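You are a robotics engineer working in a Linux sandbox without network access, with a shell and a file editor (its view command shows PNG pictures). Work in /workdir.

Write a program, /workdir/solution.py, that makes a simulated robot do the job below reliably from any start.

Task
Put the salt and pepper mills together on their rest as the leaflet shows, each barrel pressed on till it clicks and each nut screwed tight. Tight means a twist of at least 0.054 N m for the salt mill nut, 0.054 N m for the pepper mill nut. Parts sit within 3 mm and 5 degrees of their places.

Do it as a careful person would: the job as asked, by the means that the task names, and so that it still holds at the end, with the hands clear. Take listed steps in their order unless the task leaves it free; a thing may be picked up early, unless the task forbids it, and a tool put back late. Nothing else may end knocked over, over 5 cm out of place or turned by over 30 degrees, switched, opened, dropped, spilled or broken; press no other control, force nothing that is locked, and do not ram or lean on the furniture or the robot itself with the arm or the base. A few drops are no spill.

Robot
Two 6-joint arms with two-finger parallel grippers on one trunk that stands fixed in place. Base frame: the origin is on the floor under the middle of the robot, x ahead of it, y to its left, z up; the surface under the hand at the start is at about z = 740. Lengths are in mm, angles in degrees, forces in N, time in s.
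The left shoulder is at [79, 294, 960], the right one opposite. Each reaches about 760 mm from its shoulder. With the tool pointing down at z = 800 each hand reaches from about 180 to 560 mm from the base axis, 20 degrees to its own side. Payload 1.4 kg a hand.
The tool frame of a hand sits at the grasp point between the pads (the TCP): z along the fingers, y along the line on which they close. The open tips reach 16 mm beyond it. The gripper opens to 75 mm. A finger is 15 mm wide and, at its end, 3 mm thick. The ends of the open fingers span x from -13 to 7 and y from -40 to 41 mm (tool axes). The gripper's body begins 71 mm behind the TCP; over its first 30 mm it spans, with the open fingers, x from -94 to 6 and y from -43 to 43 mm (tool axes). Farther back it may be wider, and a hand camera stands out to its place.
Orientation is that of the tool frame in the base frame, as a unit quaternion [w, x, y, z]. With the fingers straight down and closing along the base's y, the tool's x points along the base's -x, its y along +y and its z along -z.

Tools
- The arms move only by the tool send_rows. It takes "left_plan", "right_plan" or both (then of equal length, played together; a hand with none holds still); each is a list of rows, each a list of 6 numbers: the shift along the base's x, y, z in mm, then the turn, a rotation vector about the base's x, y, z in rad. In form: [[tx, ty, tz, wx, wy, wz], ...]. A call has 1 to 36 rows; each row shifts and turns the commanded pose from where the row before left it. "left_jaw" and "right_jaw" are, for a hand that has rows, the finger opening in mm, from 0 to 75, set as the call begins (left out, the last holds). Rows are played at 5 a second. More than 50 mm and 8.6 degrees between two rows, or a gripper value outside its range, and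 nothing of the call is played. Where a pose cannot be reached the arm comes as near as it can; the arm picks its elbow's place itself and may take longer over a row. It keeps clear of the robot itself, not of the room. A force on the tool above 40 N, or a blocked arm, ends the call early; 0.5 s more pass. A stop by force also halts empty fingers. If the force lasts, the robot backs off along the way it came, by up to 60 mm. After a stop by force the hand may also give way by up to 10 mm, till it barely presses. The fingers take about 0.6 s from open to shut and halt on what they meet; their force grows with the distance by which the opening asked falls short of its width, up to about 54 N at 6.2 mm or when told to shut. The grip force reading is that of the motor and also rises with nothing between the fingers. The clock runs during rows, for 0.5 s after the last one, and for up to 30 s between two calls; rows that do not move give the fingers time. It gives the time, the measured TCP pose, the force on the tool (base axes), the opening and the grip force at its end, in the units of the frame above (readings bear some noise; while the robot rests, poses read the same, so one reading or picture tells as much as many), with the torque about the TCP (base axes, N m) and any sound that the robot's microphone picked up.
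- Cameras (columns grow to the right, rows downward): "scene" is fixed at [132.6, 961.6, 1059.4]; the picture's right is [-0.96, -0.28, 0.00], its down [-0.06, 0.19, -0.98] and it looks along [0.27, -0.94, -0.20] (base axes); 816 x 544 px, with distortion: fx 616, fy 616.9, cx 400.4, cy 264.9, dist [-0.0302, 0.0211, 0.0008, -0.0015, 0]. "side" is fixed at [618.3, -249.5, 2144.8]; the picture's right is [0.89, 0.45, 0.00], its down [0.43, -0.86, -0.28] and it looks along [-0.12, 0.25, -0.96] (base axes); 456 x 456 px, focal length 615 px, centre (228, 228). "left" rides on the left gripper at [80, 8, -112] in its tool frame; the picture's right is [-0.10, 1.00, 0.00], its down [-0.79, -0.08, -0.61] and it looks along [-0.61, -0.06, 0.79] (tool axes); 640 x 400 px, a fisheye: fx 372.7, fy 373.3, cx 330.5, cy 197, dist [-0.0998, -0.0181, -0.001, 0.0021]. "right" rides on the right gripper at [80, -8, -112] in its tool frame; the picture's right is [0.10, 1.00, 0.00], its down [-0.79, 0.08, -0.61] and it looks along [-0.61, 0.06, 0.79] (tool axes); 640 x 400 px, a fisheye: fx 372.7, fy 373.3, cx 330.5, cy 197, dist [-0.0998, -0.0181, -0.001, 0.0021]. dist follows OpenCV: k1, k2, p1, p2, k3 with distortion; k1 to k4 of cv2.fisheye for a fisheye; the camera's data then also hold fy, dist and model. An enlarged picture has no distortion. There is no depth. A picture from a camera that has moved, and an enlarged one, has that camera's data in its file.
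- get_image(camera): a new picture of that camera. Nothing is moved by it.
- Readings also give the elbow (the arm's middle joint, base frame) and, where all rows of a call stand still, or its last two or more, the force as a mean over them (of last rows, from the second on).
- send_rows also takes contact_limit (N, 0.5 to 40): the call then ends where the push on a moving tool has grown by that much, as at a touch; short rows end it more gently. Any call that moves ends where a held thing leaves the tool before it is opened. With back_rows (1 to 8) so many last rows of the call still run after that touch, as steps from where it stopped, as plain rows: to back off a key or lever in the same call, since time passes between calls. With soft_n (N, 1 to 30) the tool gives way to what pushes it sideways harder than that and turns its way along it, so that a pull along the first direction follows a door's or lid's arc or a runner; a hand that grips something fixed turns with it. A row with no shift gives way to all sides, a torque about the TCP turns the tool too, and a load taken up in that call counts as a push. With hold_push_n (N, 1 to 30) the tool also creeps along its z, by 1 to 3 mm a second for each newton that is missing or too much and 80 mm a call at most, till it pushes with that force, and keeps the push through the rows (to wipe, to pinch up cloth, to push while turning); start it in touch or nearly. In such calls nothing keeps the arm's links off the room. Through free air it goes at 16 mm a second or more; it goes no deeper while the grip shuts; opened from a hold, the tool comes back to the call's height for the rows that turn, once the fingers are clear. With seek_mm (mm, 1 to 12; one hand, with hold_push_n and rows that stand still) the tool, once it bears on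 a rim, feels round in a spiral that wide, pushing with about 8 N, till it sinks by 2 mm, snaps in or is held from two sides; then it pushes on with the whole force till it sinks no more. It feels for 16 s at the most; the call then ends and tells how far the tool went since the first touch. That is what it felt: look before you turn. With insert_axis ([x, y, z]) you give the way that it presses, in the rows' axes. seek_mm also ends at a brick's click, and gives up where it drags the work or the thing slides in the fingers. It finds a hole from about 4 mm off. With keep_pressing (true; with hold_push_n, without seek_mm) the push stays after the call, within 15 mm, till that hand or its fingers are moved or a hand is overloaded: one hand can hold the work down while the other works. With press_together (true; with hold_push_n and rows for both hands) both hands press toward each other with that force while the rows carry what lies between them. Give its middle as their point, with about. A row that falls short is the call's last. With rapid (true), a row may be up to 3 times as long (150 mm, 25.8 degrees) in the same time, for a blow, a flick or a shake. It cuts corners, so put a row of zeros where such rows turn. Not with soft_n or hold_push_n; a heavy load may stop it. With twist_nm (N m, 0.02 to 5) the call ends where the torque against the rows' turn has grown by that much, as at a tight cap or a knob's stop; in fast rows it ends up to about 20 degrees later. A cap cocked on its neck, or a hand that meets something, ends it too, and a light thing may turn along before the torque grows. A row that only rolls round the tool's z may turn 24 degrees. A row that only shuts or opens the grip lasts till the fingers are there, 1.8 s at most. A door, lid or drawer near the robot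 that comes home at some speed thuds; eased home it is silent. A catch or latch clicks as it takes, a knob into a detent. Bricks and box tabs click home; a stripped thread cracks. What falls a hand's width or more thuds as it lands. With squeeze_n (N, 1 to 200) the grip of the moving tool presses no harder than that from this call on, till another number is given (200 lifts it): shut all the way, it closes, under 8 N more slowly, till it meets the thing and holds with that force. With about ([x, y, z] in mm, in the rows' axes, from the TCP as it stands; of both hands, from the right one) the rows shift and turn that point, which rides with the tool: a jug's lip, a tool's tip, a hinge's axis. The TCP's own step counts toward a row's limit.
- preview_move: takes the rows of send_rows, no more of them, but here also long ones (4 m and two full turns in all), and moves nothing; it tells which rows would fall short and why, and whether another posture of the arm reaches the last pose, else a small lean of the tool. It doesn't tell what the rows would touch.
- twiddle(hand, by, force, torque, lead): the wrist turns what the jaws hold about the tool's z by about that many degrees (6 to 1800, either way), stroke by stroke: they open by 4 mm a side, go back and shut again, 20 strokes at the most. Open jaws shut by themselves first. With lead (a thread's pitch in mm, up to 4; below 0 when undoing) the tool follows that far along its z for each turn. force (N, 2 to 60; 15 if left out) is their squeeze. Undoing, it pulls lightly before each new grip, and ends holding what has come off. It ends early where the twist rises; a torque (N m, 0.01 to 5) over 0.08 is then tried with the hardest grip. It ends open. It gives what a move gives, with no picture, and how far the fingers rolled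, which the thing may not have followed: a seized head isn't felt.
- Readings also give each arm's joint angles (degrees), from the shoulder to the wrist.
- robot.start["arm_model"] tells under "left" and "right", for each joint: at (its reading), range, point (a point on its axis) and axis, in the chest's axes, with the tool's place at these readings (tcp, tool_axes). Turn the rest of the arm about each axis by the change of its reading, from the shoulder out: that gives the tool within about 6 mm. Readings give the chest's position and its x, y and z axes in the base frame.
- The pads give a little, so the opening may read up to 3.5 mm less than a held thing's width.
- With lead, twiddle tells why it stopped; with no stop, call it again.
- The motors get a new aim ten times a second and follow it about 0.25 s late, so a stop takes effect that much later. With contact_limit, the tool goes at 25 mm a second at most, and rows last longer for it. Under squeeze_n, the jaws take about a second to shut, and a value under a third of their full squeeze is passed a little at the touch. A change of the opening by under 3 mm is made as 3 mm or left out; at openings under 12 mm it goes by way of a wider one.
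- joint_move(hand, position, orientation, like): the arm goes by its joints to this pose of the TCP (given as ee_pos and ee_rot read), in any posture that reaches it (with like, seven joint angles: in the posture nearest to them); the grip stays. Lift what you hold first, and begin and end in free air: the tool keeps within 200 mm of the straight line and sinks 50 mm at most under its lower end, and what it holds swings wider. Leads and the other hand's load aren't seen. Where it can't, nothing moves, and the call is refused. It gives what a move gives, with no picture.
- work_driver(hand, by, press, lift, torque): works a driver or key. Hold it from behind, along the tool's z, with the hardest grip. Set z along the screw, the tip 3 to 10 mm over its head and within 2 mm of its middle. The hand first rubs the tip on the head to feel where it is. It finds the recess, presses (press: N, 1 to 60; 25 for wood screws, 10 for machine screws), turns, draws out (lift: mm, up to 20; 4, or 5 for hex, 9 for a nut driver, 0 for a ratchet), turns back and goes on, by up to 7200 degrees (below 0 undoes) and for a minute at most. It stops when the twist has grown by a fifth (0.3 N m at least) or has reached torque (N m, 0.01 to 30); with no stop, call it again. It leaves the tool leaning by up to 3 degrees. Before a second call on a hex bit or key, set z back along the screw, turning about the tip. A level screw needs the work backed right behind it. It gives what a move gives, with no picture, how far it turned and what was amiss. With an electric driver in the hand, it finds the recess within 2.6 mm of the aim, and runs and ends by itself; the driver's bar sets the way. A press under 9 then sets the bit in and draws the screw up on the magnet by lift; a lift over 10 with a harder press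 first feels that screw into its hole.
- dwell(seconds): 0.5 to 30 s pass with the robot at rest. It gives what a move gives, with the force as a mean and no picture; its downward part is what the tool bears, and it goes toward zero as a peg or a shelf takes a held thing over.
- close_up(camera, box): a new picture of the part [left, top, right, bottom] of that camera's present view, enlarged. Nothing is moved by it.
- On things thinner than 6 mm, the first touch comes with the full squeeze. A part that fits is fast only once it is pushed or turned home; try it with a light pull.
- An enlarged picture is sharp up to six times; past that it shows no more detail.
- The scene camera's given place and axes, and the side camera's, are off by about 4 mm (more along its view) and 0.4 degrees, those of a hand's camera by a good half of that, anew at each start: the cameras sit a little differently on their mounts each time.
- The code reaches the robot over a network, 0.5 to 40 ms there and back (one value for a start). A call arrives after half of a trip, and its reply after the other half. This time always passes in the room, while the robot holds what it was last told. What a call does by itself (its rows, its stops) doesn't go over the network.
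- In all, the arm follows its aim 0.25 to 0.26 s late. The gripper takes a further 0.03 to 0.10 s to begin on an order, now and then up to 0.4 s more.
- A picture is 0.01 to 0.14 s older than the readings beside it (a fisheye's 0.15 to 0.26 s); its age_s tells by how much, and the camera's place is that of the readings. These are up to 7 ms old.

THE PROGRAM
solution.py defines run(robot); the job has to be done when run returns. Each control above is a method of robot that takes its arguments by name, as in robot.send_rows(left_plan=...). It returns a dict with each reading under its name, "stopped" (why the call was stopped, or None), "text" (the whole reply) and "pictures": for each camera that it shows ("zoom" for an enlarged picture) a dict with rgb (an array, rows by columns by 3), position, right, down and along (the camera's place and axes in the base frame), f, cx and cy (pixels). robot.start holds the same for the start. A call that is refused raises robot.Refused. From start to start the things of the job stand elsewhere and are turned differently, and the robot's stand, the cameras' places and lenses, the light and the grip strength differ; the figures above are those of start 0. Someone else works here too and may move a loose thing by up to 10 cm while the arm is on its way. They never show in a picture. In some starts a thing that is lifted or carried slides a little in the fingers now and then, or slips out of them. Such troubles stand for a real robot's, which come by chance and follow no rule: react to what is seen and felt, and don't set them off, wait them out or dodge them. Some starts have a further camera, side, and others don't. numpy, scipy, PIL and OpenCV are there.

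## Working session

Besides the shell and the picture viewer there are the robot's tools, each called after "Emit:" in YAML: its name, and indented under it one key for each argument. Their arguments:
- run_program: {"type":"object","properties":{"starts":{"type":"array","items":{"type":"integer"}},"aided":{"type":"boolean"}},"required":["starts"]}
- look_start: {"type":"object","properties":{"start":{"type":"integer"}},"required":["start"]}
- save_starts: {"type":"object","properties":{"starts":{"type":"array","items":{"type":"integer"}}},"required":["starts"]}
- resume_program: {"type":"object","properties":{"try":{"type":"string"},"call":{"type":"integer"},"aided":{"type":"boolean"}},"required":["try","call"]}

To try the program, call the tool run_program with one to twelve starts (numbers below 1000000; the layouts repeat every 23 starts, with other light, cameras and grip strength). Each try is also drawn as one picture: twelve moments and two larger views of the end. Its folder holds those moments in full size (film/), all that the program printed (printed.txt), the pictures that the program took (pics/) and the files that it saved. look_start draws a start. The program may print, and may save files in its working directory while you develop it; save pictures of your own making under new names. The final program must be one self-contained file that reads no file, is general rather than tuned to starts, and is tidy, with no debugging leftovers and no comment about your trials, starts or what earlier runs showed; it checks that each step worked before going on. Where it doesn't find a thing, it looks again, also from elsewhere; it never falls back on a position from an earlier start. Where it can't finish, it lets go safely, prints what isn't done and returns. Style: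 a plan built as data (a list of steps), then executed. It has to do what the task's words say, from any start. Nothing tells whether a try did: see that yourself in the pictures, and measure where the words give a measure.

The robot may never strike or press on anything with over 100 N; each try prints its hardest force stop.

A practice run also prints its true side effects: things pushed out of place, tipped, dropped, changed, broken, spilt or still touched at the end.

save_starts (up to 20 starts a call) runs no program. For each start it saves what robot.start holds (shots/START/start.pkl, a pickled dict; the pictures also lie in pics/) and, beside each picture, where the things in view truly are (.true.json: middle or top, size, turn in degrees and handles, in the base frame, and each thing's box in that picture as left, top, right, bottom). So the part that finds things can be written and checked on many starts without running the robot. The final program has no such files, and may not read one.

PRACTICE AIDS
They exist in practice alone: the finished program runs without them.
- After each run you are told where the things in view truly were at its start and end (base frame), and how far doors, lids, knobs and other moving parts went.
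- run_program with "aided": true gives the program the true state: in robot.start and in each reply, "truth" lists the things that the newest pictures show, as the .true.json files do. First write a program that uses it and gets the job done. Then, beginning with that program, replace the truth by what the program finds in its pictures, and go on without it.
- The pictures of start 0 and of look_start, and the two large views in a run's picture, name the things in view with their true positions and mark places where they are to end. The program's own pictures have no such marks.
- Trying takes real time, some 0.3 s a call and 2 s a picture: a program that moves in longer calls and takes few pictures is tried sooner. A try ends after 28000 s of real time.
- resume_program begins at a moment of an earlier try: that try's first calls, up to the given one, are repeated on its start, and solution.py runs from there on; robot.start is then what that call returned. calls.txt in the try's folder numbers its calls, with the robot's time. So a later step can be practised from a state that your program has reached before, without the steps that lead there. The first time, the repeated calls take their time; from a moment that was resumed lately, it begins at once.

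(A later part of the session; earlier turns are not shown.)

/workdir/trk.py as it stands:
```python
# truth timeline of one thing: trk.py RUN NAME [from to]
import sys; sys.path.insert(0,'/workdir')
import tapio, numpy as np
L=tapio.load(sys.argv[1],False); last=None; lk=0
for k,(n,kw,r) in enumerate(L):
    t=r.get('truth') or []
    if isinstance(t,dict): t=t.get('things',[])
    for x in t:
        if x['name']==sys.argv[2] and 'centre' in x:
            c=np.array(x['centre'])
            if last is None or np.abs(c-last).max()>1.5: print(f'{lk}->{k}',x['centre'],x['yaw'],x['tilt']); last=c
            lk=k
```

```bash
cd /workdir && ./lr.sh 027_start62 430 527 ' key | see ' 230 | head -90; python3 trk.py 027_start62 "salt mill barrel" | tail -8; sed -n 215,277p m/b_shapes.py
```

```text
[432] v168 r see rest 0.83 s3 n121 d[-1. -0. 0.4 0.1 0.2] 
[432] v168 r see sleeve 0.81 s2 n144 d[-1.6 -0.5 1.7 0. 0.3] 
[432] SEATED pepper sleeve [0.6 0. 0.4] tilt 0.2 TRUE foot(523.0,-211.0,767.0 y-169.0 t0) shaft(522.0,-212.0,829.0 y-83.0 t0) ring(523.0,-211.0,780.0 y11.0 t0) sleeve(522.0,-212.0,792.0 y-174.0 t0)
[432] ===== 11 fit the salt mill's barrel clock 612 real 1072 cpu 83
[432] PLAN barrel at [626.9 -181.3 766.3] right pitch -48 bearing 180 pick 0.9 total 2.9
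[435] v169 r see barrel 0.80 s9 n267 d[-0.2 -1.5 -0.8 0.2 -0.1] 
[437] v170 r see barrel 0.76 s3 n316 d[-0.1 0.1 -0.2 0.2 -0.1] 
[444] grip barrel 44.5 force [-0.9 0.1 0.1] pads on part [-3.5 1.8 45.8]
[447] v171 r see barrel 0.71 s10 n313 d[-0.6 -1.7 0.3 0. -0.4] 
[447] place 1.9778880823470462 True [503.2 -117.1 782.3]
[448] !! send_rows stopped in row 11 (right hand): the held thing left the tool; the commanded pose is now the measured one heard: thud | stopped in row 11 (right hand): the held thing left the tool; the commanded pose is now the 
[448] TROUBLE the right arm was stopped: stopped in row 11 (right hand): the held thing left the tool; the commanded pose is now the measured one
[453] v172 r see head 0.59 s3 n92 d[1. 1.4 -1.5 -0.1 -0. ] 
[453] key 89.0 now 75.0 peak 1 next 0 world 89.0
[453] v172 r see shaft 0.64 s6 n319 d[0.9 -0.1 -0.5 -0.1 0. ] 
[453] v172 r see ring 0.78 s3 n121 d[-0.8 -0.3 1.4 0.1 -0.3] 
[453] key 84.5 now 85.5 peak 30 next 15 world 9.8
[453] v172 r see ring 0.76 s2 n121 d[0.1 0.4 0.2 0.5 -0.3] 
[453] key 24.5 now 24.5 peak 15 next 8 world 20.2
[453] v172 r see sleeve 0.70 s2 n164 d[0.2 -0.2 -0.5 -1.3 0.4] 
[453] v172 r see sleeve 0.64 s3 n163 d[-1.1 -0.9 2.9 -0.4 0.1] 
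[455] v173 r see shaft 0.69 s2 n313 d[0.3 -0.1 -0.3 0.2 -0. ] 
[455] v173 r see shaft 0.68 s5 n303 d[1.6 -0.2 -0.3 0.2 -0.3] 
[455] v173 r see ring 0.80 s3 n114 d[-0.4 -0.2 -0.1 -0.2 -0.4] 
[455] key 24.5 now 25.0 peak 17 next 8 world 20.2
[455] v173 r see sleeve 0.64 s2 n170 d[-0.7 0.5 0.6 0.3 0.6] 
[455] v173 r see sleeve 0.63 s2 n154 d[-1.5 1.6 2.1 0.2 0.5] 
[457] v174 r see shaft 0.68 s5 n301 d[0.7 -0.5 -0.5 0. -0.1] 
[457] v174 r see ring 0.78 s1 n113 d[-0.6 -0.3 0.9 0.1 -0.3] 
[457] key 84.5 now 86.0 peak 24 next 8 world 9.7
[457] v174 r see sleeve 0.71 s4 n162 d[-2.1 -1.3 3.5 -0.6 0.2] 
[459] v175 r see rest 0.90 s3 n393 d[0.2 -0.6 0.7 -0.1 -0.2] 
[459] v175 r see shaft 0.54 s1 n305 d[-0.4 -0.3 0.2 -0. -0. ] 
[459] v175 r see sleeve 0.60 s6 n146 d[-3.6 -0.6 3.3 -0.2 0.3] 
[461] v176 r see head 0.91 s3 n133 d[-1.9 -0.4 1. -0.2 0.2] 
[461] key 58.5 now 55.5 peak 1 next 1 world 58.4
[461] v176 r see head 0.63 s7 n134 d[-0. 0.6 0.1 0. 0. ] 
[461] key 89.0 now 88.5 peak 1 next 1 world 89.0
[461] v176 r see collar 0.71 s8 n178 d[-0.3 -1.6 0.9 -0.4 -0.1] 
[463] v177 r see head 0.86 s4 n138 d[-1.3 -0.6 2. -0.1 0.1] 
[463] key 58.5 now 35.0 peak 1 next 0 world 58.4
[463] v177 r see head 0.56 s2 n112 d[-0.2 0.2 0.3 -0. 0. ] 
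[463] key 89.0 now 19.0 peak 2 next 2 world 89.0
[463] v177 r see collar 0.59 s2 n240 d[-0.8 -1.1 1.1 0. -0.2] 
[463] v177 r see sleeve 0.58 s13 n162 d[-1.2 -0.8 1. -0.2 -0.8] 
[467] v178 r see barrel 0.63 s4 n302 d[0.4 0.1 -0.2 -0.4 -0.1] 
[467] v178 r see holder 0.97 s5 n158 d[-4.6 0.4 0.9 -0.2 -0.2] MOVED
[467] v178 r see collar 0.59 s5 n260 d[-0.4 1. 0.9 -0.2 -0.3] 
[469] v179 r see rest 0.87 s4 n324 d[0.4 -1. 1.1 -0. -0.2] 
[469] v179 r see nut 0.62 s1 n172 d[0.4 0.4 -0.2 -0.3 0.2] 
[469] v179 r see nut 0.51 s5 n164 d[1.5 0.2 -1.7 -0.5 0.1] 
[469] v179 r see sleeve 0.48 s4 n134 d[-0.1 -0.1 0.5 0. 0.2] 
[469] v179 r see sleeve 0.57 s4 n137 d[-5.6 -0.1 3.7 -0.4 0.5] 
[471] v180 r see nut 0.64 s1 n164 d[-0.4 0.4 -0.3 -0.3 -0.1] 
[474] v181 l see head 0.89 s1 n130 d[-0.4 -0.3 0.8 0.1 0.1] 
[474] key 58.5 now 63.5 peak 1 next 1 world 58.4
[477] v182 r see barrel 0.67 s1 n267 d[0.5 -0.5 -0.4 -0.1 -0. ] 
[477] v182 r see collar 0.57 s3 n249 d[-1.2 1. 1.5 -0.3 -0.4] 
[479] v183 r see collar 0.65 s2 n263 d[-1.7 -0.4 1.7 -0.1 -0.1] 
[491] v184 r see shaft 0.76 s6 n298 d[1.4 1.2 -0.9 0.1 -0.3] 
[491] v184 r see sleeve 0.68 s3 n153 d[-0.6 -2.1 1.8 -0.2 -0.4] 
[493] v185 r see rest 0.80 s3 n371 d[-0.3 -0.4 0.5 -0. 0. ] 
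[493] v185 r see head 0.84 s4 n121 d[-1.3 -1.7 1.6 0. 0.1] 
[493] key 58.5 now 58.0 peak 1 next 0 world 58.4
[493] v185 r see head 0.61 s5 n117 d[-0.1 0.5 -0.4 -0.2 0.1] 
[493] key 89.0 now 55.5 peak 1 next 0 world 89.0
[493] v185 r see shaft 0.72 s1 n303 d[0.2 0. -0.1 -0. -0.1] 
[493] v185 r see shaft 0.68 s3 n300 d[0.1 -0.1 0. -0.1 -0.1] 
[493] v185 r see ring 0.66 s1 n100 d[0.4 0.5 -0.3 0.3 -0.1] 
[493] key 24.5 now 175.0 peak 7 next 5 world 20.3
[493] v185 r see sleeve 0.45 s2 n135 d[0.2 -0. 0.1 0.2 -0.2] 
[493] v185 r see sleeve 0.61 s3 n145 d[-1.7 -2. 2.3 -0.2 0. ] 
[496] v186 l see head 0.91 s1 n134 d[-0.6 0.4 0.3 0.3 0.2] 
[496] key 58.5 now 59.5 peak 2 next 1 world 58.5
[496] v186 l see head 0.61 s2 n128 d[0.2 -1.2 -0.6 -0.2 -0. ] 
[496] key 89.0 now 80.0 peak 1 next 1 world 89.0
[498] v187 l see barrel 0.69 s9 n256 d[-0.5 -4.5 1.3 -0.5 -0.1] 
[498] v187 l see rest 0.81 s5 n419 d[0.5 -0.2 -0.2 0.1 0. ] 
[498] v187 l see head 0.57 s7 n105 d[0.7 0.2 -0.7 0. 0. ] 
[498] key 89.0 now 0.0 peak 0 next 0 world 89.0
[498] v187 l see shaft 0.63 s1 n267 d[-0.6 0.3 0.3 0. 0.3] 
[498] v187 l see holder 0.54 s1 n132 d[-0.3 -0.4 0.1 -0. 0.1] 
[498] v187 l see collar 0.74 s2 n254 d[-0.3 0.7 1.2 -0.2 -0.2] 
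[498] v187 l see nut 0.70 s3 n173 d[-0.4 -0.2 0.4 -0.6 0.3] 
[498] v187 l see sleeve 0.62 s2 n147 d[-0.2 0.5 0.8 -0.6 -0.1] 
[498] v187 l see sleeve 0.38 s1 n124 d[0. -0.1 -0.1 -0.7 0.1] 
[501] v188 r see holder 0.94 s3 n121 d[-0.8 1.4 0.1 0. -0. ] 
[503] v189 r see barrel 0.66 s3 n291 d[-0.2 -0.4 -0.3 -0.2 -0. ] 
[503] v189 r see holder 0.89 s5 n172 d[-0.2 0.6 0.1 -0.1 -0.2] 
[505] v190 r see collar 0.43 s3 n256 d[-1.8 -1.6 1.7 0.5 -0.5] 
0->0 [634.0, -175.0, 766.0] -120.0 92
443->444 [634.0, -177.0, 766.0] -96.0 92
444->445 [633.0, -178.0, 792.0] -76.0 91
445->446 [632.0, -178.0, 795.0] -70.0 91
447->448 [577.0, -196.0, 787.0] -94.0 134
    edges = box_edges((16.9, -LUG / 2, LUG_BOTTOM), (LUG_OUT, LUG / 2, LUG_TOP), eye, 0.5)
    off_axis = np.abs(np.cross(unit((edges.points - eye) * [1, 1, 0]), edges.points)[:, 2])
    return pick_edges(edges, ~shape.hides(eye, edges.points) & (np.abs(off_axis - shape.radius) > 1.4))


def square_hole_edges(shape, eye):
    return polyline([(SQUARE / 2, -SQUARE / 2, 36), (SQUARE / 2, SQUARE / 2, 36)], 0.4)


def bar_edges(shape, eye):
    a = BAR / 2
    edges = join_edges([polyline([(a, a, BAR_BOTTOM), (a, a, BAR_TOP)], 1.1), polyline([(a, -a, BAR_TOP), (a, a, BAR_TOP)], 1.1)])
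    return pick_edges(edges, np.full(len(edges.points), eye[0] > a or eye[1] > a))


def rounded_rectangle(a, b, z, radius):
    lines = []
    for k, (x, y) in enumerate(((1, 1), (-1, 1), (-1, -1), (1, -1))):
        lines.append(arc((x * (a - radius), y * (b - radius), z), radius, 2.0, k * np.pi / 2, np.pi / 2))
        ends = [(x * a, radius - b, z), (x * a, b - radius, z)] if x == y else [(radius - a, y * b, z), (a - radius, y * b, z)]
        lines.append(polyline(ends, 2.0))
    return lines


def rest_lines():
    """The rest's outline, its two recesses and the dot beside each."""
    circles = [arc((x + dx, y, 20), radius, 2.0) for x in (-50, 50) for dx, y, radius in ((0, 9.5, 28.15), (-28, -36, 8))]
    return rounded_rectangle(100, 52, 20, 12.4) + circles


def finger_lines():
    """The outline of the open fingertips as the hand's camera sees it."""
    corners = (((5.2, 37.5, 12.7), (-6.6, 37.5, 11.7), (-27.1, 37.5, -15.7)),
               ((5.55, 40.23, 13.5), (5.9, 41.83, 3.3), (6.5, 44.37, -13.7)), ((5.2, 37.7, 12.7), (5.2, 38.9, 12.7)))
    return [polyline(np.array(line) * (1, sign, 1), step) for sign in (-1, 1) for line, step in zip(corners, (1, 1, 0.2))]


SLOT, LUG, LUG_BOTTOM, LUG_TOP, LUG_OUT, SQUARE = 6.8, 5.8, 5.2, 11.3, 21.5, 6.4
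BRIDGE, BRIDGE_TOP, BAR, BAR_BOTTOM, BAR_TOP = 8.6, 4.0, 5.85, 25.5, 138.0
SHAPES = {
    'rest': Block((-100, -52, 0), (100, 52, 20), rest_lines(), 2 * np.pi),
    'holder': Block((-62, -26, 0), (62, 26, 18), rounded_rectangle(62, 26, 18, 5), np.pi),
    'fingers': Block((-28, -45, -16), (7, 45, 16), finger_lines(), 2 * np.pi),
    'foot': Lathe([(3.2, 0), (26.2, 0), (27, 0.8), (27, 20), (22.5, 20), (22.5, 27), (21.5, 28), (18.25, 28), (17.25, 27),
                   (17.25, 16), (13, 16), (13, 4), (4.3, 4), (3.2, 3)], (0, 90, 180), slot_edges, np.pi, [(27, 0, 20), (22.5, 20, 28)]),
    'shaft': Shaft([(0, 0), (2.2, 0), (3, 0.8), (3, 3.6), (11.4, 3.6), (11.4, 8), (6.35, BAR_BOTTOM), (3.6, BAR_BOTTOM), (3.6, BAR_TOP),
                    (2.4, BAR_TOP), (2.4, 149.3), (1.7, 150), (0, 150)], (0, 93.5), bar_edges, np.pi / 2, [(11.4, 4, 26), (4.2, 0, 150)]),
    'ring': Lathe([(13, 0), (16.2, 0), (17, 0.8), (17, 22), (10.5, 22), (10.5, 14), (12.3, 0.8)], (0, 90, 180), lug_edges, np.pi,
                  [(17, 0, 22), (LUG_OUT, LUG_BOTTOM, LUG_TOP)]),
    'sleeve': Lathe([(5.5, 0), (7.5, 0), (7.5, 22), (5.5, 22), (4.5, 21), (4.5, 1)], (0, 90)),
    'barrel': Lathe([(23.8, 0), (27, 0), (27, 12), (25.8, 20), (24, 28), (22.9, 36), (22.2, 44), (22.05, 52), (22.5, 60),
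                     (23.4, 68), (24.8, 76), (25.5, 81), (25, 84), (16, 84), (16, 60), (17.3, 10), (23.8, 10)], (0, 91.2, 180),
                    bands=[(27, 0, 24), (24, 24, 72), (25.5, 72, 84)]),
    'collar': Lathe([(6, 0), (14.2, 0), (15, 0.8), (15, 7), (21, 7), (21, 10), (12, 10), (12, 18), (11, 19), (4.5, 19),
                     (4.5, 1.5)], (0, 90, 180), bands=[(21, 0, 10), (12, 10, 19)]),
    'head': Lathe([(0, 0), (24, 0), (25.2, 3), (25.7, 7), (25.9, 12), (26, 17), (25.35, 22), (23.9, 26), (21.55, 29),
                   (18.8, 32), (11, 34.7), (6, 35.7), (0, 36)], (0, 92, 110, 180), square_hole_edges, np.pi / 2),
    'nut': Lathe([(0, 4), (4.1, 0), (7.3, 0), (7.3, 3), (9.8, 5), (9.8, 15), (7, 18), (0, 18)], (0, 82, 180)),
}

# How each part is handled. seat: its height over the floor of the recess. entries: the heights above the seat at which
# it enters another thing closely. slides: the height at which it may be let go. sits: the height under which it is then seen
# to be on. grips: the heights on the part at which it is taken from its top and from its bottom. width: its width there.
```

View /workdir/runs/027_start62/film.png

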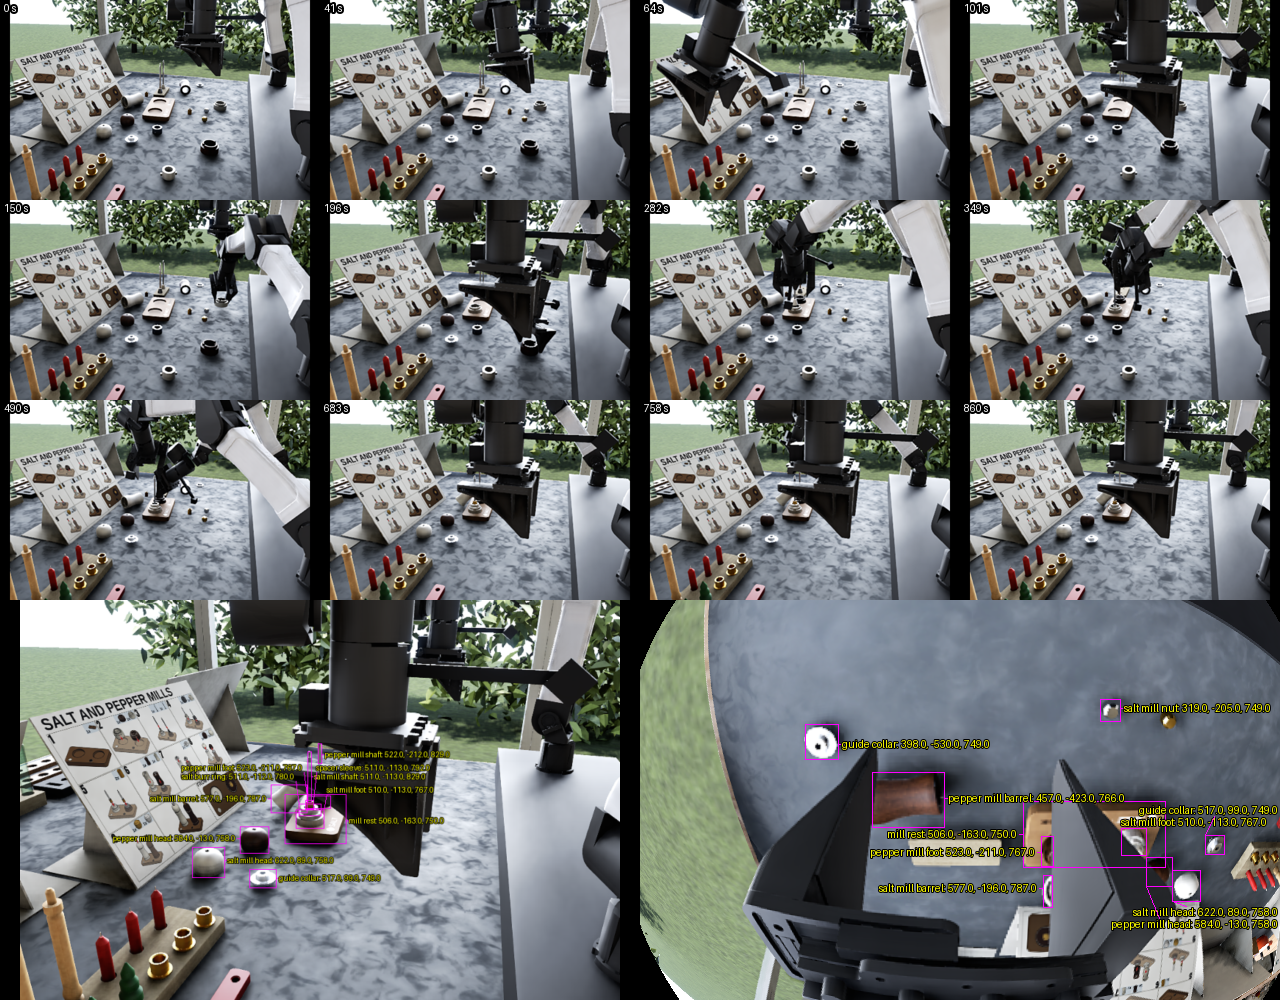

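```bash
cd /workdir && python3 mont.py 3 420 runs/027_start62/v/172.jpg runs/027_start62/v/173.jpg runs/027_start62/v/175.jpg runs/027_start62/v/184.jpg runs/027_start62/v/185.jpg runs/027_start62/v/187.jpg; cat m/c_vision.py
```

```text
from b_shapes import *


# ---------------------------------------------------------------- pictures and model fitting

FINGER_HULLS = [Hull([(x, y, z) for x, z, thick in outline for y in (0, thick)]) for outline in (
    ((5.5, 15, 2.8), (-6.5, 14, 2.8), (6.5, -14, 7), (-27, -14, 5)),
    ((6.5, -14, 7), (-27, -14, 5), (6, -55, 24), (6, -71, 24), (-70, -58, 20), (-70, -71, 24)))]
PALM_HULL = Hull(box_corners((-94, -45, -101), (6, 45, -70)))
Fit = namedtuple('Fit', 'pose support points surprise information pull')


def hand_hides(eye, points, opening, grow):
    """Which points the hand hides from the eye, all in tool axes."""
    hidden = PALM_HULL.hides(eye, points, grow)
    for mirror, hull in itertools.product(([1, 1, 1], [1, -1, 1]), FINGER_HULLS):
        hidden |= hull.hides(eye * mirror - [0, opening / 2, 0], points * mirror - [0, opening / 2, 0], grow)
    return hidden


def thinned(edges, count):
    return pick_edges(edges, np.linspace(0, len(edges.points) - 1, count).astype(int))


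def sample(image, pixels):
    flat = pixels.reshape(-1, 2).astype(np.float32)
    grid = np.resize(flat, (len(flat) // 1024 + 1, 1024, 2))
    values = cv2.remap(image, grid, None, cv2.INTER_LINEAR, borderMode=cv2.BORDER_REPLICATE)
    return values.reshape(-1, image.shape[2])[:len(flat)].reshape(pixels.shape[:-1] + (-1,))


class View:
    """An enlarged picture, with its edges as a field of doubled angles at several scales."""

    def __init__(self, picture):
        self.rgb = picture['rgb']
        self.f, self.centre = picture['f'], np.array([picture['cx'], picture['cy']]) - 0.5
        self.size = np.array(self.rgb.shape[1::-1])
        self.image = cv2.GaussianBlur((self.rgb.astype(np.float32) / 255 + 0.01) ** 0.7, (0, 0), 0.8)
        gx, gy = (cv2.Sobel(self.image, -1, *order, scale=1 / 8) for order in ((1, 0), (0, 1)))
        doubled = np.dstack([(gx * gx - gy * gy).sum(2), 2 * (gx * gy).sum(2)])
        power = np.hypot(doubled[..., 0], doubled[..., 1])
        self.floor = max(0.009, 3.5 * np.sqrt(np.percentile(power[::4, ::4], 35)))
        self.contrast = np.sqrt(power)
        crest = cv2.Canny((gx * 8000).astype(np.int16), (gy * 8000).astype(np.int16), 16, 16, L2gradient=True) > 0
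        self.fields = {'crest': doubled * (crest / (power + self.floor ** 2))[..., None].astype(np.float32)}

    def field(self, level):
        if level not in self.fields:
            pooled = cv2.resize(self.fields['crest'], None, fx=0.5 ** level, fy=0.5 ** level, interpolation=cv2.INTER_AREA)
            pooled = cv2.GaussianBlur(pooled, (0, 0), 0.9) * np.float32(2.4 * 2 ** level)
            self.fields[level] = pooled / np.maximum(np.hypot(pooled[..., :1], pooled[..., 1:]), 1)
        return self.fields[level]

    def project(self, points):
        return points[..., :2] / np.maximum(points[..., 2:], 1) * self.f + self.centre

    def rays(self, pixels):
        return np.concatenate([(pixels - self.centre) / self.f, np.ones(pixels.shape[:-1] + (1,))], -1)

    def holds(self, pixels, margin=4):
        return ((pixels > margin) & (pixels < self.size - 1 - margin)).all(-1)

    def agreement(self, edges, level):
        """How well the picture bears out each edge sample (camera axes), from 0 to 1, and its pixel."""
        P, T = edges
        pixels = self.project(P)
        tx, ty = T[..., 0] * P[..., 2] - P[..., 0] * T[..., 2], T[..., 1] * P[..., 2] - P[..., 1] * T[..., 2]
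        seen = sample(self.field(level), (pixels + 0.5) * 0.5 ** level - 0.5)
        along = np.maximum((seen[..., 0] * (ty * ty - tx * tx) - seen[..., 1] * 2 * tx * ty) / (tx * tx + ty * ty + 1e-9), 0)
        return along ** 2 / (np.hypot(seen[..., 0], seen[..., 1]) + 1e-3), pixels

    def relief(self, edges):
        """How much a short piece round each edge sample stands out, from 0 to 1, and its stroke in the picture."""
        piece = self.project(edges.points[..., None, :] + edges.tangents[..., None, :] * np.linspace(-0.9, 0.9, 4)[:, None])
        stroke = piece[..., -1, :] - piece[..., 0, :]
        a, b = (sample(self.image, piece + unit(stroke)[..., None, ::-1] * [side, -side]).mean(-2) for side in (1.3, -1.3))
        contrast = np.linalg.norm(a - b, axis=-1) / (np.linalg.norm(a + b, axis=-1) / 2 + 0.3)
        return contrast / (contrast + 0.08), stroke

    def match(self, edges, reach):
        """The nearest edge across each sample: its weight, its offset in pixels, and the sample's plane."""
        P, T = edges
        pixels, plane = self.project(P), unit(np.cross(T, P))
        normal = unit(plane[:, :2])
        tangent = normal[:, ::-1] * [1, -1]
        offsets = np.arange(-int(reach) - 3, int(reach) + 4)
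        strip = sample(self.image, pixels[:, None, None] + offsets[:, None, None] * normal[:, None, None]
                       + np.array([-1.5, 0, 1.5])[:, None] * tangent[:, None, None])
        across = ((strip[:, 2:] - strip[:, :-2]).mean(2) ** 2).sum(-1) / 4
        along = ((strip[:, 1:-1, 2] - strip[:, 1:-1, 0]) ** 2).sum(-1) / 9
        quality = across / (across + self.floor ** 2 + 6 * along)
        slope = np.sqrt(across)
        peak = (slope[:, 1:-1] >= slope[:, :-2]) & (slope[:, 1:-1] > slope[:, 2:])
        merit = peak * quality[:, 1:-1] * slope[:, 1:-1] ** 0.3 * np.exp(-0.5 * (offsets[2:-2] / (0.6 * reach)) ** 2)
        i, j = np.arange(len(P)), merit.argmax(1)
        a, b, c = slope[i, j], slope[i, j + 1], slope[i, j + 2]
        offset = offsets[j + 2] + np.clip(0.5 * (a - c) / np.minimum(a - 2 * b + c, -1e-9), -0.5, 0.5)
        return (merit[i, j] > 0) * quality[i, j + 1] * self.holds(pixels), offset, plane


def normal_motion(view, T, edges, plane):
    """Pixels that each edge sample (in the thing's axes) moves across itself for a twist of the thing."""
    pixels_a_mm = view.f / carry(T, edges.points)[:, 2] / np.linalg.norm(plane[:, :2], axis=1)
    own = plane @ T[:3, :3]
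    return np.c_[own, np.cross(edges.points, own)] * pixels_a_mm[:, None]


def twisted(T, twists):
    out = shift(*twists[:, :3].T)
    out[:, :3, :3] = Rotation.from_rotvec(twists[:, 3:]).as_matrix()
    return T @ out


def best_apart(places, scores, gap, count):
    """Indices of the best scores whose places keep at least the gap between them."""
    chosen, free = [], np.ones(len(scores), bool)
    while free.any() and len(chosen) < count:
        chosen.append(np.where(free, scores, -np.inf).argmax())
        free &= np.abs(places - places[chosen[-1]]).max(1) > gap
    return chosen


def search(view, T, root, edges):
    """Likely poses within a Gaussian prior about T; the columns of root are its axes."""
    seen = moved_edges(T, edges)
    motion = normal_motion(view, T, edges, unit(np.cross(seen.tangents, seen.points))) @ root
    _, spread, axes = np.linalg.svd(motion / np.sqrt(len(motion)), full_matrices=False)
    spread, basis = np.maximum(spread, 1e-3), root @ axes.T
    level = 1
    while level < 5 and np.prod(2 * np.floor(3.5 * spread / 2 ** level) + 1) > 4000:
        level += 1
    places, reach = np.zeros((1, 6)), 3.5 * spread
    for level in range(level, 0, -1):
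        steps = np.minimum(np.floor(reach / 2 ** level), 20)
        places = (places[:, None] + grid(*(np.arange(-n, n + 1) * 2 ** level for n in steps))).reshape(-1, 6)
        odds = ((places / spread) ** 2).sum(1)
        places, odds = places[odds < 20], odds[odds < 20]
        agreement, pixels = view.agreement(moved_edges(twisted(T, places / spread @ basis.T), thinned(edges, 100)), level)
        scores = (agreement * view.holds(pixels)).mean(1) - 0.008 * odds
        places = places[best_apart(places, scores, 1.5 * 2 ** level, 5 if level > 1 else 3)]
        reach = np.minimum(3.5 * spread, 2 ** (level - 1))
    return twisted(T, places / spread @ basis.T)


def refine(view, T, prior, root, edges_at):
    """Gauss-Newton on the edges from the pose T, held to the Gaussian prior."""
    for step, reach in enumerate((4, 4, 3, 2.5, 2, 2)):
        if step in (0, 3):
            edges = edges_at(T)
        if len(edges.points) < 12:
            return None
        weight, offset, plane = view.match(moved_edges(T, edges), reach)
        motion = normal_motion(view, T, edges, plane)
        support = (weight / (1 + (offset / 1.2) ** 4)).mean()
        weight = weight / (1 + (2.5 * offset / reach) ** 2) ** 2 / 0.7 ** 2
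        information = motion.T @ (motion * weight[:, None])
        off = to_twist(inverse(prior) @ T)
        pull = motion.T @ (weight * offset) + information @ off
        sigmas = np.linalg.solve(root.T @ information @ root + np.eye(6), root.T @ pull)
        T = prior @ from_twist(root @ sigmas)
    return Fit(T, support, edges.points, sigmas @ sigmas, information, pull)


def fit(view, prior, covariance, edges_at):
    """The best pose of a thing in camera axes, given a prior and its visible edges for any pose."""
    values, vectors = np.linalg.eigh(covariance)
    root = vectors * np.sqrt(np.maximum(values, 1e-12))
    edges = edges_at(prior)
    if len(edges.points) < 12:
        return None
    fits = [refine(view, T, prior, root, edges_at) for T in search(view, prior, root, edges)]
    return max(filter(None, fits), key=lambda found: found.support - 0.008 * found.surprise, default=None)


class Template:
    """A shape's edges from every direction, to try many poses at once."""

    def __init__(self, shape):
        self.shape = shape
        angles = np.arange(0, 181, 5) * DEG if shape.round else [0.0]
        views = [thinned(shape.edges(shape.centre + 400 * np.array([np.sin(a), 0, np.cos(a)])), 120) for a in angles]
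        self.edges = Edges(*(np.array(field, np.float32) for field in zip(*views)))

    def scores(self, view, open_view, poses, level, every):
        """The mean agreement for each pose in camera axes; what the picture cannot show counts a little."""
        which = np.zeros(len(poses), int)
        if self.shape.round:
            eye = unit(inverse(poses)[:, :3, 3] - self.shape.centre)
            which = np.round(np.arccos(eye[:, 2]) / (5 * DEG)).astype(int)
            poses = poses @ spin(2, np.arctan2(eye[:, 1], eye[:, 0]))
        edges = Edges(*(field[:, every // 2::every][which] for field in self.edges))
        agreement, pixels = view.agreement(moved_edges(poses.astype(np.float32), edges), level)
        cells = np.clip(pixels / 8, 0, np.array(open_view.shape[::-1]) - 1).astype(int)
        return np.where(view.holds(pixels) & open_view[cells[..., 1], cells[..., 0]], agreement, 0.15).mean(1)


def detect(view, camera, open_view, template, resting, spots, floor, count):
    """The best (score, pose) for a shape that lies on the table as resting says.

    spots(step) gives the places to try and floor(places) their heights; open_view marks the 8 px cells that show the table.
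    """
    shape, from_base = template.shape, inverse(camera)
    size = np.ptp(shape.corners, axis=0)
    period = shape.period if not shape.round else 2 * np.pi * (abs(resting[2, 2]) < 0.5)
    anywhere = spots(20)
    if not len(anywhere):
        return []
    pixels_a_mm = view.f / np.percentile(carry(from_base, np.c_[anywhere, np.full(len(anywhere), TABLE)])[:, 2], 30)
    level = int(np.clip(np.log2(pixels_a_mm * np.sort(size)[1] / 6), 1, 4))
    step = 1.2 * 2 ** level / pixels_a_mm
    turns = max(1, round(period * size.max() / 2.5 / step))
    turn_step = period / turns
    places = spots(step)
    places = np.c_[np.repeat(places, turns, 0), np.tile(np.arange(turns) * turn_step, len(places))]

    def poses(at):
        return shift(at[:, 0], at[:, 1], floor(at)) @ spin(2, at[:, 2]) @ resting

    def rate(at, level, every):
        return np.concatenate([template.scores(view, open_view, from_base @ poses(part), level, every)
                               for part in np.array_split(at, len(at) // 8000 + 1)])

    if not len(places):
        return []
    places = places[np.argsort(-rate(places, level, 6))[:1500]]
    places = places[best_apart(places / [step, step, turn_step + 1e-9], rate(places, level, 2), 1.5, 6 * count)]
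    around = grid([-1, 0, 1], [-1, 0, 1], [-1, 0, 1] if period else [0])
    for _ in range(level + 1):
        step, turn_step, level = step / 2, turn_step / 2, max(level - 1, 1)
        trials = places[:, None] + around * [step, step, turn_step]
        scores = rate(trials.reshape(-1, 3), level, 1).reshape(len(places), -1)
        places, scores = trials[np.arange(len(places)), scores.argmax(1)], scores.max(1)
    return [(scores[i], poses(places)[i]) for i in best_apart(places[:, :2], scores, size.min() / 2, count)]
```

View /workdir/pics/m.png

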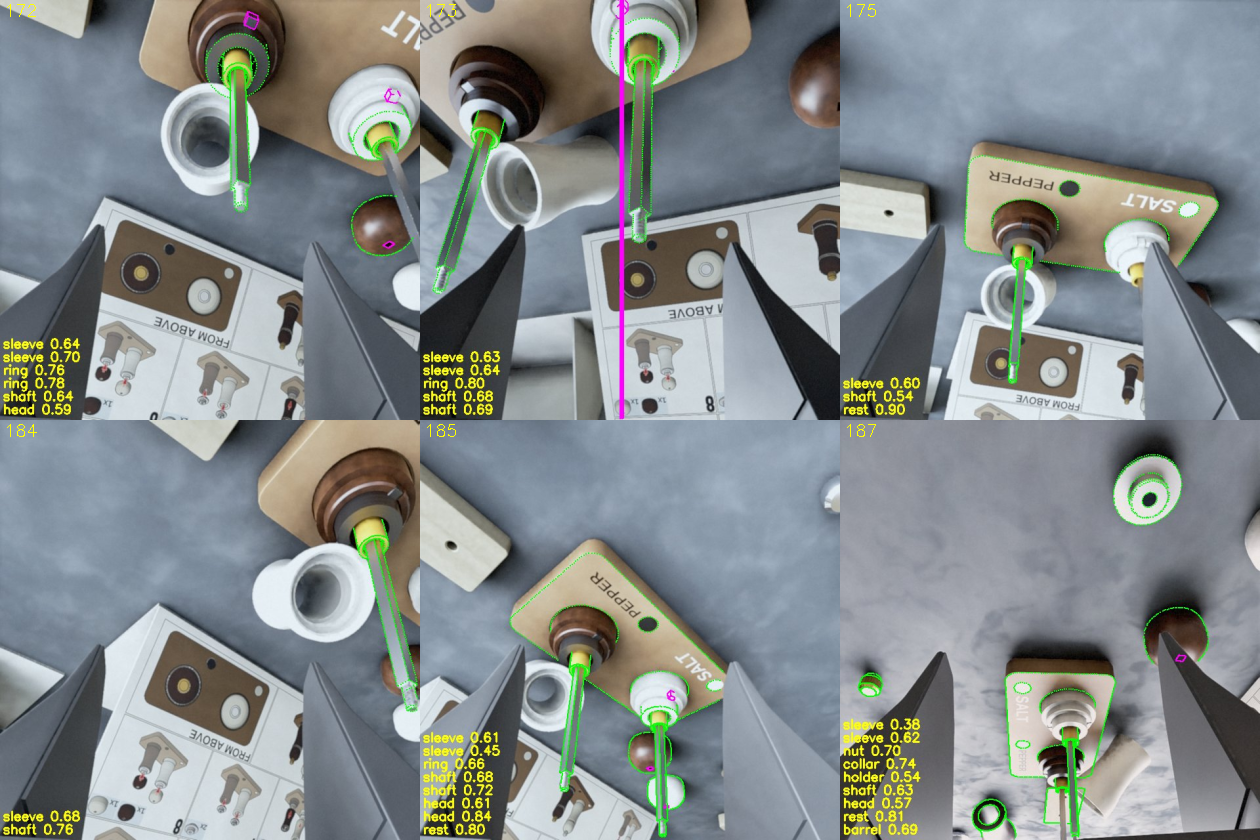

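```bash
cd /workdir && ./lr.sh 027_start68 520 613 '  key' 200 | head -150; python3 trk.py 027_start68 "pepper mill shaft" | tail -12; sed -n 100,212p m/b_shapes.py
```

```text
[521] v194 l see rest 0.83 s2 n155 d[0.4 -0.8 0.2 -0.2 -0.2] 
[521] v194 l see barrel 0.79 s2 n306 d[-0.4 -0.1 0.6 0.2 0.1] 
[521] SEATED salt barrel [0.3 -0.6 0.3] tilt 0.1 TRUE foot(506.0,74.0,767.0 y-29.0 t0) shaft(506.0,74.0,829.0 y-53.0 t0) ring(506.0,74.0,780.0 y-29.0 t0) sleeve(506.0,74.0,792.0 y151.0 t0) barrel(506.
[521] ===== 13 fit the pepper mill's barrel clock 762 real 1319 cpu 89
[521] PLAN barrel at [493.6 -60.6 765.9] right pitch -42 bearing 180 pick 0.7 total 2.2
[524] v195 r see rest 0.74 s4 n92 d[0.2 -0.5 -1.7 -0.2 -0. ] 
[524] v195 r see barrel 0.80 s10 n240 d[-0. 0.3 -0.6 0.3 -0.2] 
[526] v196 r see barrel 0.73 s2 n318 d[0.1 -0.1 -0.1 0.1 -0.2] 
[529] grip barrel 44.1 force [-0.6 -0.2 0.4] pads on part [1. -0.4 45.5]
[532] v197 r see barrel 0.69 s1 n283 d[0.2 -0. -0.1 0.1 -0.2] 
[532] place 1.4767491622456659 True [405.8 81.3 782.5]
[538] v198 r see rest 0.90 s5 n118 d[-1.8 0.1 0.1 -0. 0.1] 
[538] v198 r see barrel 0.74 s0 n281 d[0.1 0. -0.1 -0. -0. ] 
[538] v198 r see shaft 0.28 s14 n199 d[-0.3 0.4 0. 0.5 0.7] 
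[542] v199 r see shaft 0.28 s5 n199 d[0. -0.2 -0.2 0.1 0.3] 
[546] v200 r see shaft 0.23 s3 n193 d[0.1 0.1 -0. 0. 0.2] 
[546] TROUBLE the shaft is not where it should be
[546] ===== 6 fit the pepper mill's shaft clock 804 real 1378 cpu 92
[549] v201 r see barrel 0.75 s0 n283 d[-0.1 0. -0.1 0. 0.1] 
[551] lower 14.4 p0 miss [0.4 1.1 -0.1] F [-0.8 0.9 0.3]
[552] lower 9.4 p0 miss [-1.6 -1.2 -0.3] F [-1.2 -0.3 -0.6]
[553] lower 9.4 p0 miss [-0.5 -0.7 -0.7] F [-0.7 0.4 -0.8]
[554] lower 6.9 p0 miss [0.2 0. 0.7] F [-2.1 -0.6 0.7]
[555] lower 4.4 p0 miss [0.8 0.3 0.1] F [-0.8 1.1 1.1]
[556] lower 1.9 p0 miss [-0.5 -0. -0.2] F [-0.2 0. -0.4]
[557] lower -0.6 p0 miss [-0.4 -0.3 0.8] F [-0.3 -0.1 -0.5]
[558] lower -3.1 p0 miss [-0.5 -0.3 3.3] F [0.1 -0.1 1.2]
[559] lower -5.6 p0 miss [-0.5 -0.3 5.5] F [0. 0.1 2.3]
[560] lower -3.6 p1 miss [-0.4 -0.1 3.4] F [1.9 0.7 2. ]
[561] lower -3.6 p2 miss [-0.4 -0. 3.4] F [0.2 0. 4.8]
[562] lower -3.7 p3 miss [-0.4 0.2 3.2] F [1.9 -0.2 3.5]
[566] v202 r see barrel 0.70 s5 n297 d[-0.9 -0.8 1.1 -0.4 0.5] 
[568] v203 r see rest 0.82 s8 n218 d[0.1 1.7 0. -0.1 0. ] 
[568] v203 r see shaft 0.34 s3 n208 d[0.4 -0.3 -0.1 0.3 0.5] 
[570] v204 r see rest 0.82 s4 n365 d[1. 0.7 -0.2 -0. -0.1] 
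[570] v204 r see head 0.74 s24 n135 d[1. 1.7 0.6 -0. 0.2] 
[570] v204 r see ring 0.72 s5 n111 d[0.1 -0.5 0.2 0.2 -0.1] 
[570] v204 r see nut 0.57 s3 n167 d[1.6 2.1 -0.9 -0.3 0.1] 
[570] v204 r see sleeve 0.58 s6 n192 d[-0. -1.4 0.9 -0.6 -0.4] 
[571] v205 inspect shaft 0.49 at [424.2 102.1] -> [('shaft', 0.42, 3.0)]
[573] v206 r see barrel 0.58 s2 n248 d[0.1 -0.8 0.5 -0.1 0.2] 
[573] v206 r see rest 0.80 s9 n310 d[-0.1 1.1 -0.5 -0.1 0. ] 
[573] v206 r see head 0.70 s4 n87 d[0.3 -0.2 0.7 0.1 -0.1] 
[573] v206 r see sleeve 0.60 s2 n179 d[0.3 -2.5 2.6 -0.4 0.2] 
[574] v207 inspect shaft 0.58 at [374.9 284.1] -> [('shaft', 0.38, 2.3), ('shaft', 0.39, 2.2), ('shaft', 0.36, 1.8)]
[575] v208 inspect shaft 0.48 at [371.7 314.5] -> [('shaft', 0.37, 2.1)]
[576] v209 inspect shaft 0.46 at [409.3 62. ] -> [('shaft', 0.43, 3.1), ('shaft', 0.41, 2.8)]
[578] v210 r see barrel 0.63 s4 n321 d[-0.3 -0.8 1.2 0.1 0.1] 
[578] v210 r see rest 0.80 s8 n331 d[0.5 0.9 -0.6 -0.1 -0. ] 
[578] v210 r see collar 0.66 s1 n242 d[0.8 0.3 -0.6 0. -0.2] 
[579] v211 inspect shaft 0.60 at [736.8 299.4] -> [('shaft', 0.57, 6.0), ('shaft', 0.51, 4.9), ('shaft', 0.36, 2.1)]
[580] v212 inspect shaft 0.60 at [738.4 263.8] -> [('shaft', 0.56, 5.8), ('shaft', 0.55, 5.7), ('shaft', 0.5, 4.8)]
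[581] v213 inspect shaft 0.60 at [737.8 279.4] -> [('shaft', 0.5, 4.6), ('shaft', 0.48, 4.4), ('shaft', 0.39, 2.5)]
[582] v214 inspect shaft 0.46 at [724.9 254.4] -> [('shaft', 0.53, 5.3), ('shaft', 0.5, 4.7)]
[584] v215 r see head 0.76 s5 n135 d[0.9 3.2 0.6 0.1 0.1] 
[584] v215 r see sleeve 0.49 s3 n175 d[0.1 -0.8 0.7 -0.1 -0.5] 
[585] v216 inspect shaft 0.42 at [575. 247.1] -> []
[587] v217 r see head 0.72 s1 n141 d[0.7 0.6 -0.1 0.1 0.1] 
[587] v217 r see nut 0.62 s1 n169 d[2. 2.1 -1.8 -0.1 0. ] 
[589] v218 r see head 0.73 s2 n134 d[0. 1.6 0.2 -0. 0.2] 
[590] v219 inspect shaft 0.46 at [481.8 596.8] -> []
[592] v220 r see head 0.95 s1 n132 d[-0.8 -0.9 0.3 -0.2 0.2] 
[592] v220 r see collar 0.71 s1 n238 d[0.2 0.1 0.2 0.1 -0. ] 
[593] v221 inspect shaft 0.59 at [742.4 208.8] -> [('shaft', 0.57, 5.5), ('shaft', 0.51, 4.9), ('shaft', 0.51, 4.9)]
[594] v222 inspect shaft 0.58 at [738.5 151.1] -> [('shaft', 0.55, 5.4), ('shaft', 0.53, 5.2), ('shaft', 0.51, 5.0)]
[597] v223 l see collar 0.69 s3 n246 d[-0.1 -1. 1.1 -0.5 -0.5] 
[597] v223 l see nut 0.66 s2 n171 d[-0.3 0.3 0. -0.4 -0.1] 
[598] v224 inspect shaft 0.68 at [739. 76.] -> [('shaft', 0.65, 7.2), ('shaft', 0.59, 6.1), ('shaft', 0.53, 5.3)]
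[599] v225 inspect shaft 0.58 at [740.2 111.5] -> [('shaft', 0.67, 7.8), ('shaft', 0.6, 6.7), ('shaft', 0.55, 5.7)]
[599] v225 l see shaft 0.65 s15 n360 d[0. 0.7 1.9 0.2 -0.1] 
[599] TROUBLE no way is found to bring the shaft to its place
[600] TROUBLE no way is found to bring the shaft to its place
[601] TROUBLE no way is found to bring the shaft to its place
[602] TROUBLE no way is found to bring the shaft to its place
[603] TROUBLE no way is found to bring the shaft to its place
[604] TROUBLE no way is found to bring the shaft to its place
[605] TROUBLE no way is found to bring the shaft to its place
[606] TROUBLE no way is found to bring the shaft to its place
[607] TROUBLE no way is found to bring the shaft to its place
[608] TROUBLE no way is found to bring the shaft to its place
[609] TROUBLE no way is found to bring the shaft to its place
[610] TROUBLE no way is found to bring the shaft to its place
[611] TROUBLE no way is found to bring the shaft to its place
[611] END no way is found to bring the shaft to its place
[611] ===== 26 take the hands away clock 1014 real 1708 cpu 234
240->241 [405.0, 80.0, 863.0] -41.0 1
241->242 [405.0, 81.0, 858.0] -41.0 1
242->243 [405.0, 80.0, 853.0] -41.0 0
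243->244 [405.0, 81.0, 848.0] -41.0 0
244->245 [405.0, 81.0, 846.0] -41.0 0
245->246 [405.0, 80.0, 844.0] -41.0 0
246->247 [404.0, 80.0, 840.0] -41.0 1
247->248 [405.0, 80.0, 838.0] -41.0 1
248->249 [405.0, 80.0, 836.0] -41.0 1
249->250 [405.0, 80.0, 833.0] -41.0 1
250->251 [406.0, 80.0, 831.0] -41.0 1
251->252 [406.0, 81.0, 829.0] -41.0 1

    def __init__(self, section, tilts, key=None, key_period=None, bands=None):
        self.section = np.array(section, float)
        self.key, self.key_period = key, key_period
        self.radius, self.height = self.section.max(0)
        self.bands = bands or [(self.radius, 0, self.height)]
        self.corners = box_corners((-self.radius, -self.radius, 0), (self.radius, self.radius, self.height))
        self.centre = self.corners.mean(0)
        self.sides = np.roll(self.section, -1, 0) - self.section
        self.normals = unit(self.sides[:, ::-1] * [1, -1])
        self.sharp = (self.normals * np.roll(self.normals, 1, 0)).sum(1) < 0.85
        self.step = min(1.3, self.radius / 12)
        self.side_of, self.part_of = self._spread(np.linalg.norm(self.sides, axis=1) / self.step)
        self.corner_of, turn = self._spread(self.section[:, 0] * 2 * np.pi / self.step)
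        self.angle_of = 2 * np.pi * turn
        self.solid = np.zeros((int(self.height * 10) + 21, int(self.radius * 10) + 11), np.uint8)
        cv2.fillPoly(self.solid, [np.round((self.section + [0, 1]) * 10).astype(np.int32)], 1)
        self.solid = cv2.erode(self.solid, np.ones((3, 3), np.uint8))
        self.skin = np.concatenate([arc((0, 0, z), radius, 9).points for radius, bottom, top in self.bands
                                    for z in np.linspace(bottom, top, int((top - bottom) / 9) + 2)])
        self.restings = [self._resting(angle * DEG) for angle in tilts]

    def _resting(self, angle):
        lowest = ((self.section - [0, self.height / 2]) @ [-np.sin(angle), np.cos(angle)]).min()
        return shift(z=-lowest) @ spin(1, angle) @ shift(*-self.centre)

    @staticmethod
    def _spread(counts):
        counts = np.ceil(counts).astype(int)
        return np.repeat(np.arange(len(counts)), counts), np.concatenate([(np.arange(n) + 0.5) / max(n, 1) for n in counts])

    def hides(self, eye, points):
        ray = unit(eye - points)
        a = np.maximum((ray[:, :2] ** 2).sum(1), 1e-6)
        b = (ray[:, :2] * points[:, :2]).sum(1) / a
        half = np.sqrt(np.maximum(b ** 2 - ((points[:, :2] ** 2).sum(1) - self.radius ** 2) / a, 0))
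        ends = np.sort((np.array([0, self.height]) - points[:, 2:]) / (ray[:, 2:] + 1e-9), axis=1)
        first, last = np.maximum(np.maximum(-b - half, ends[:, 0]), 0.5), np.minimum(-b + half, ends[:, 1])
        X = points[:, None] + ray[:, None] * (first[:, None] + (last - first)[:, None] * np.linspace(0, 1, 24) ** 1.5)[..., None]
        rows = np.clip(X[..., 2] * 10 + 10.5, 0, self.solid.shape[0] - 1).astype(int)
        columns = np.minimum(np.hypot(X[..., 0], X[..., 1]) * 10 + 0.5, self.solid.shape[1] - 1).astype(int)
        return (last > first) & self.solid[rows, columns].any(1)

    def turned_edges(self, eye):
        """The outline and the creases of the turned body, hidden or not."""
        out, bearing = np.hypot(eye[0], eye[1]), np.arctan2(eye[1], eye[0])
        at = self.section[self.side_of] + self.sides[self.side_of] * self.part_of[:, None]
        normal = self.normals[self.side_of]
        cosine = (at[:, 0] * normal[:, 0] - normal[:, 1] * (eye[2] - at[:, 1])) / (normal[:, 0] * out + 1e-9)
        grazed = (np.abs(cosine) < 1) & (normal[:, 0] > 0)
        along = unit(self.sides[self.side_of[grazed]])
        parts = []
        for sign in (1, -1):
            a = bearing + sign * np.arccos(cosine[grazed])
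            parts.append(Edges(*(np.c_[v[:, 0] * np.cos(a), v[:, 0] * np.sin(a), v[:, 1]] for v in (at[grazed], along))))
        at = self.section[self.corner_of]
        to_eye = np.c_[out * np.cos(self.angle_of - bearing) - at[:, 0], eye[2] - at[:, 1]]
        after, before = ((to_eye * self.normals[self.corner_of - k]).sum(1) > 0 for k in (0, 1))
        shown = (after != before) | (self.sharp[self.corner_of] & after)
        at, a = at[shown], self.angle_of[shown]
        parts.append(Edges(np.c_[at[:, 0] * np.cos(a), at[:, 0] * np.sin(a), at[:, 1]], np.c_[-np.sin(a), np.cos(a), 0 * a]))
        return join_edges(parts)

    def edges(self, eye, key=None):
        edges = self.turned_edges(eye)
        return evened(pick_edges(edges, ~self.hides(eye, edges.points)), eye, self.centre, self.step)

    def wall(self, eye):
        """Samples on the outer wall of the lowest band where it is turned to the eye, and how squarely it faces it."""
        at = self.section[self.side_of] + self.sides[self.side_of] * self.part_of[:, None]
        normal, (_, bottom, top) = self.normals[self.side_of], self.bands[0]
        chosen = (normal[:, 0] > 0.9) & (np.abs(at[:, 1] - (bottom + top) / 2) < 0.36 * (top - bottom))
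        facing = unit([np.hypot(*eye[:2]), eye[2]] - at[chosen].mean(0)) @ normal[chosen].mean(0)
        arcs = [arc((0, 0, z), radius, radius / 5, np.arctan2(eye[1], eye[0]) - 0.9, 1.8) for radius, z in at[chosen]]
        return join_edges(arcs), max(facing, 0)

    def key_edges(self, eye, angle):
        turns = spin(2, angle + np.arange(0, 2 * np.pi - 0.01, self.key_period))
        return join_edges([moved_edges(T, self.key(self, eye @ T[:3, :3])) for T in turns])

    def distance(self, points):
        out, best = np.hypot(points[..., 0], points[..., 1]), np.inf
        for radius, bottom, top in self.bands:
            a, b = out - radius, np.maximum(bottom - points[..., 2], points[..., 2] - top)
            best = np.minimum(best, np.hypot(np.maximum(a, 0), np.maximum(b, 0)) + np.minimum(np.maximum(a, b), 0))
        return best


class Shaft(Lathe):
    """The shaft: turned at both ends, with a square bar between them."""

    def edges(self, eye, key=None):
        edges = super().edges(eye)
        if key is None:
            return edges
        z = edges.points[:, 2]
        return join_edges([pick_edges(edges, (z < BAR_BOTTOM - 0.1) | (z > BAR_TOP + 0.1)), self.key_edges(eye, key)])


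def slot_edges(shape, eye):
    """The walls of a slot in the foot's spigot, and the side of the bridge below it."""
    parts = [polyline([(BRIDGE, -10, BRIDGE_TOP), (BRIDGE, 10, BRIDGE_TOP)], 1.0)]
    for y in (-SLOT / 2, SLOT / 2):
        parts.append(polyline([(18, y, 28), (21.3, y, 28)], 0.4))
        if eye[1] * y < y * y:
            parts.append(polyline([(17, y, 20), (22.3, y, 20)], 0.8))
        for x in (17, 22.3):
            if eye[1] * y < y * y or (eye[0] > x) == (x > 20):
                parts.append(polyline([(x, y, 20), (x, y, 27)], 0.8))
    edges = join_edges(parts)
    return pick_edges(edges, ~shape.hides(eye, edges.points + 6 * unit(eye - edges.points)))
```

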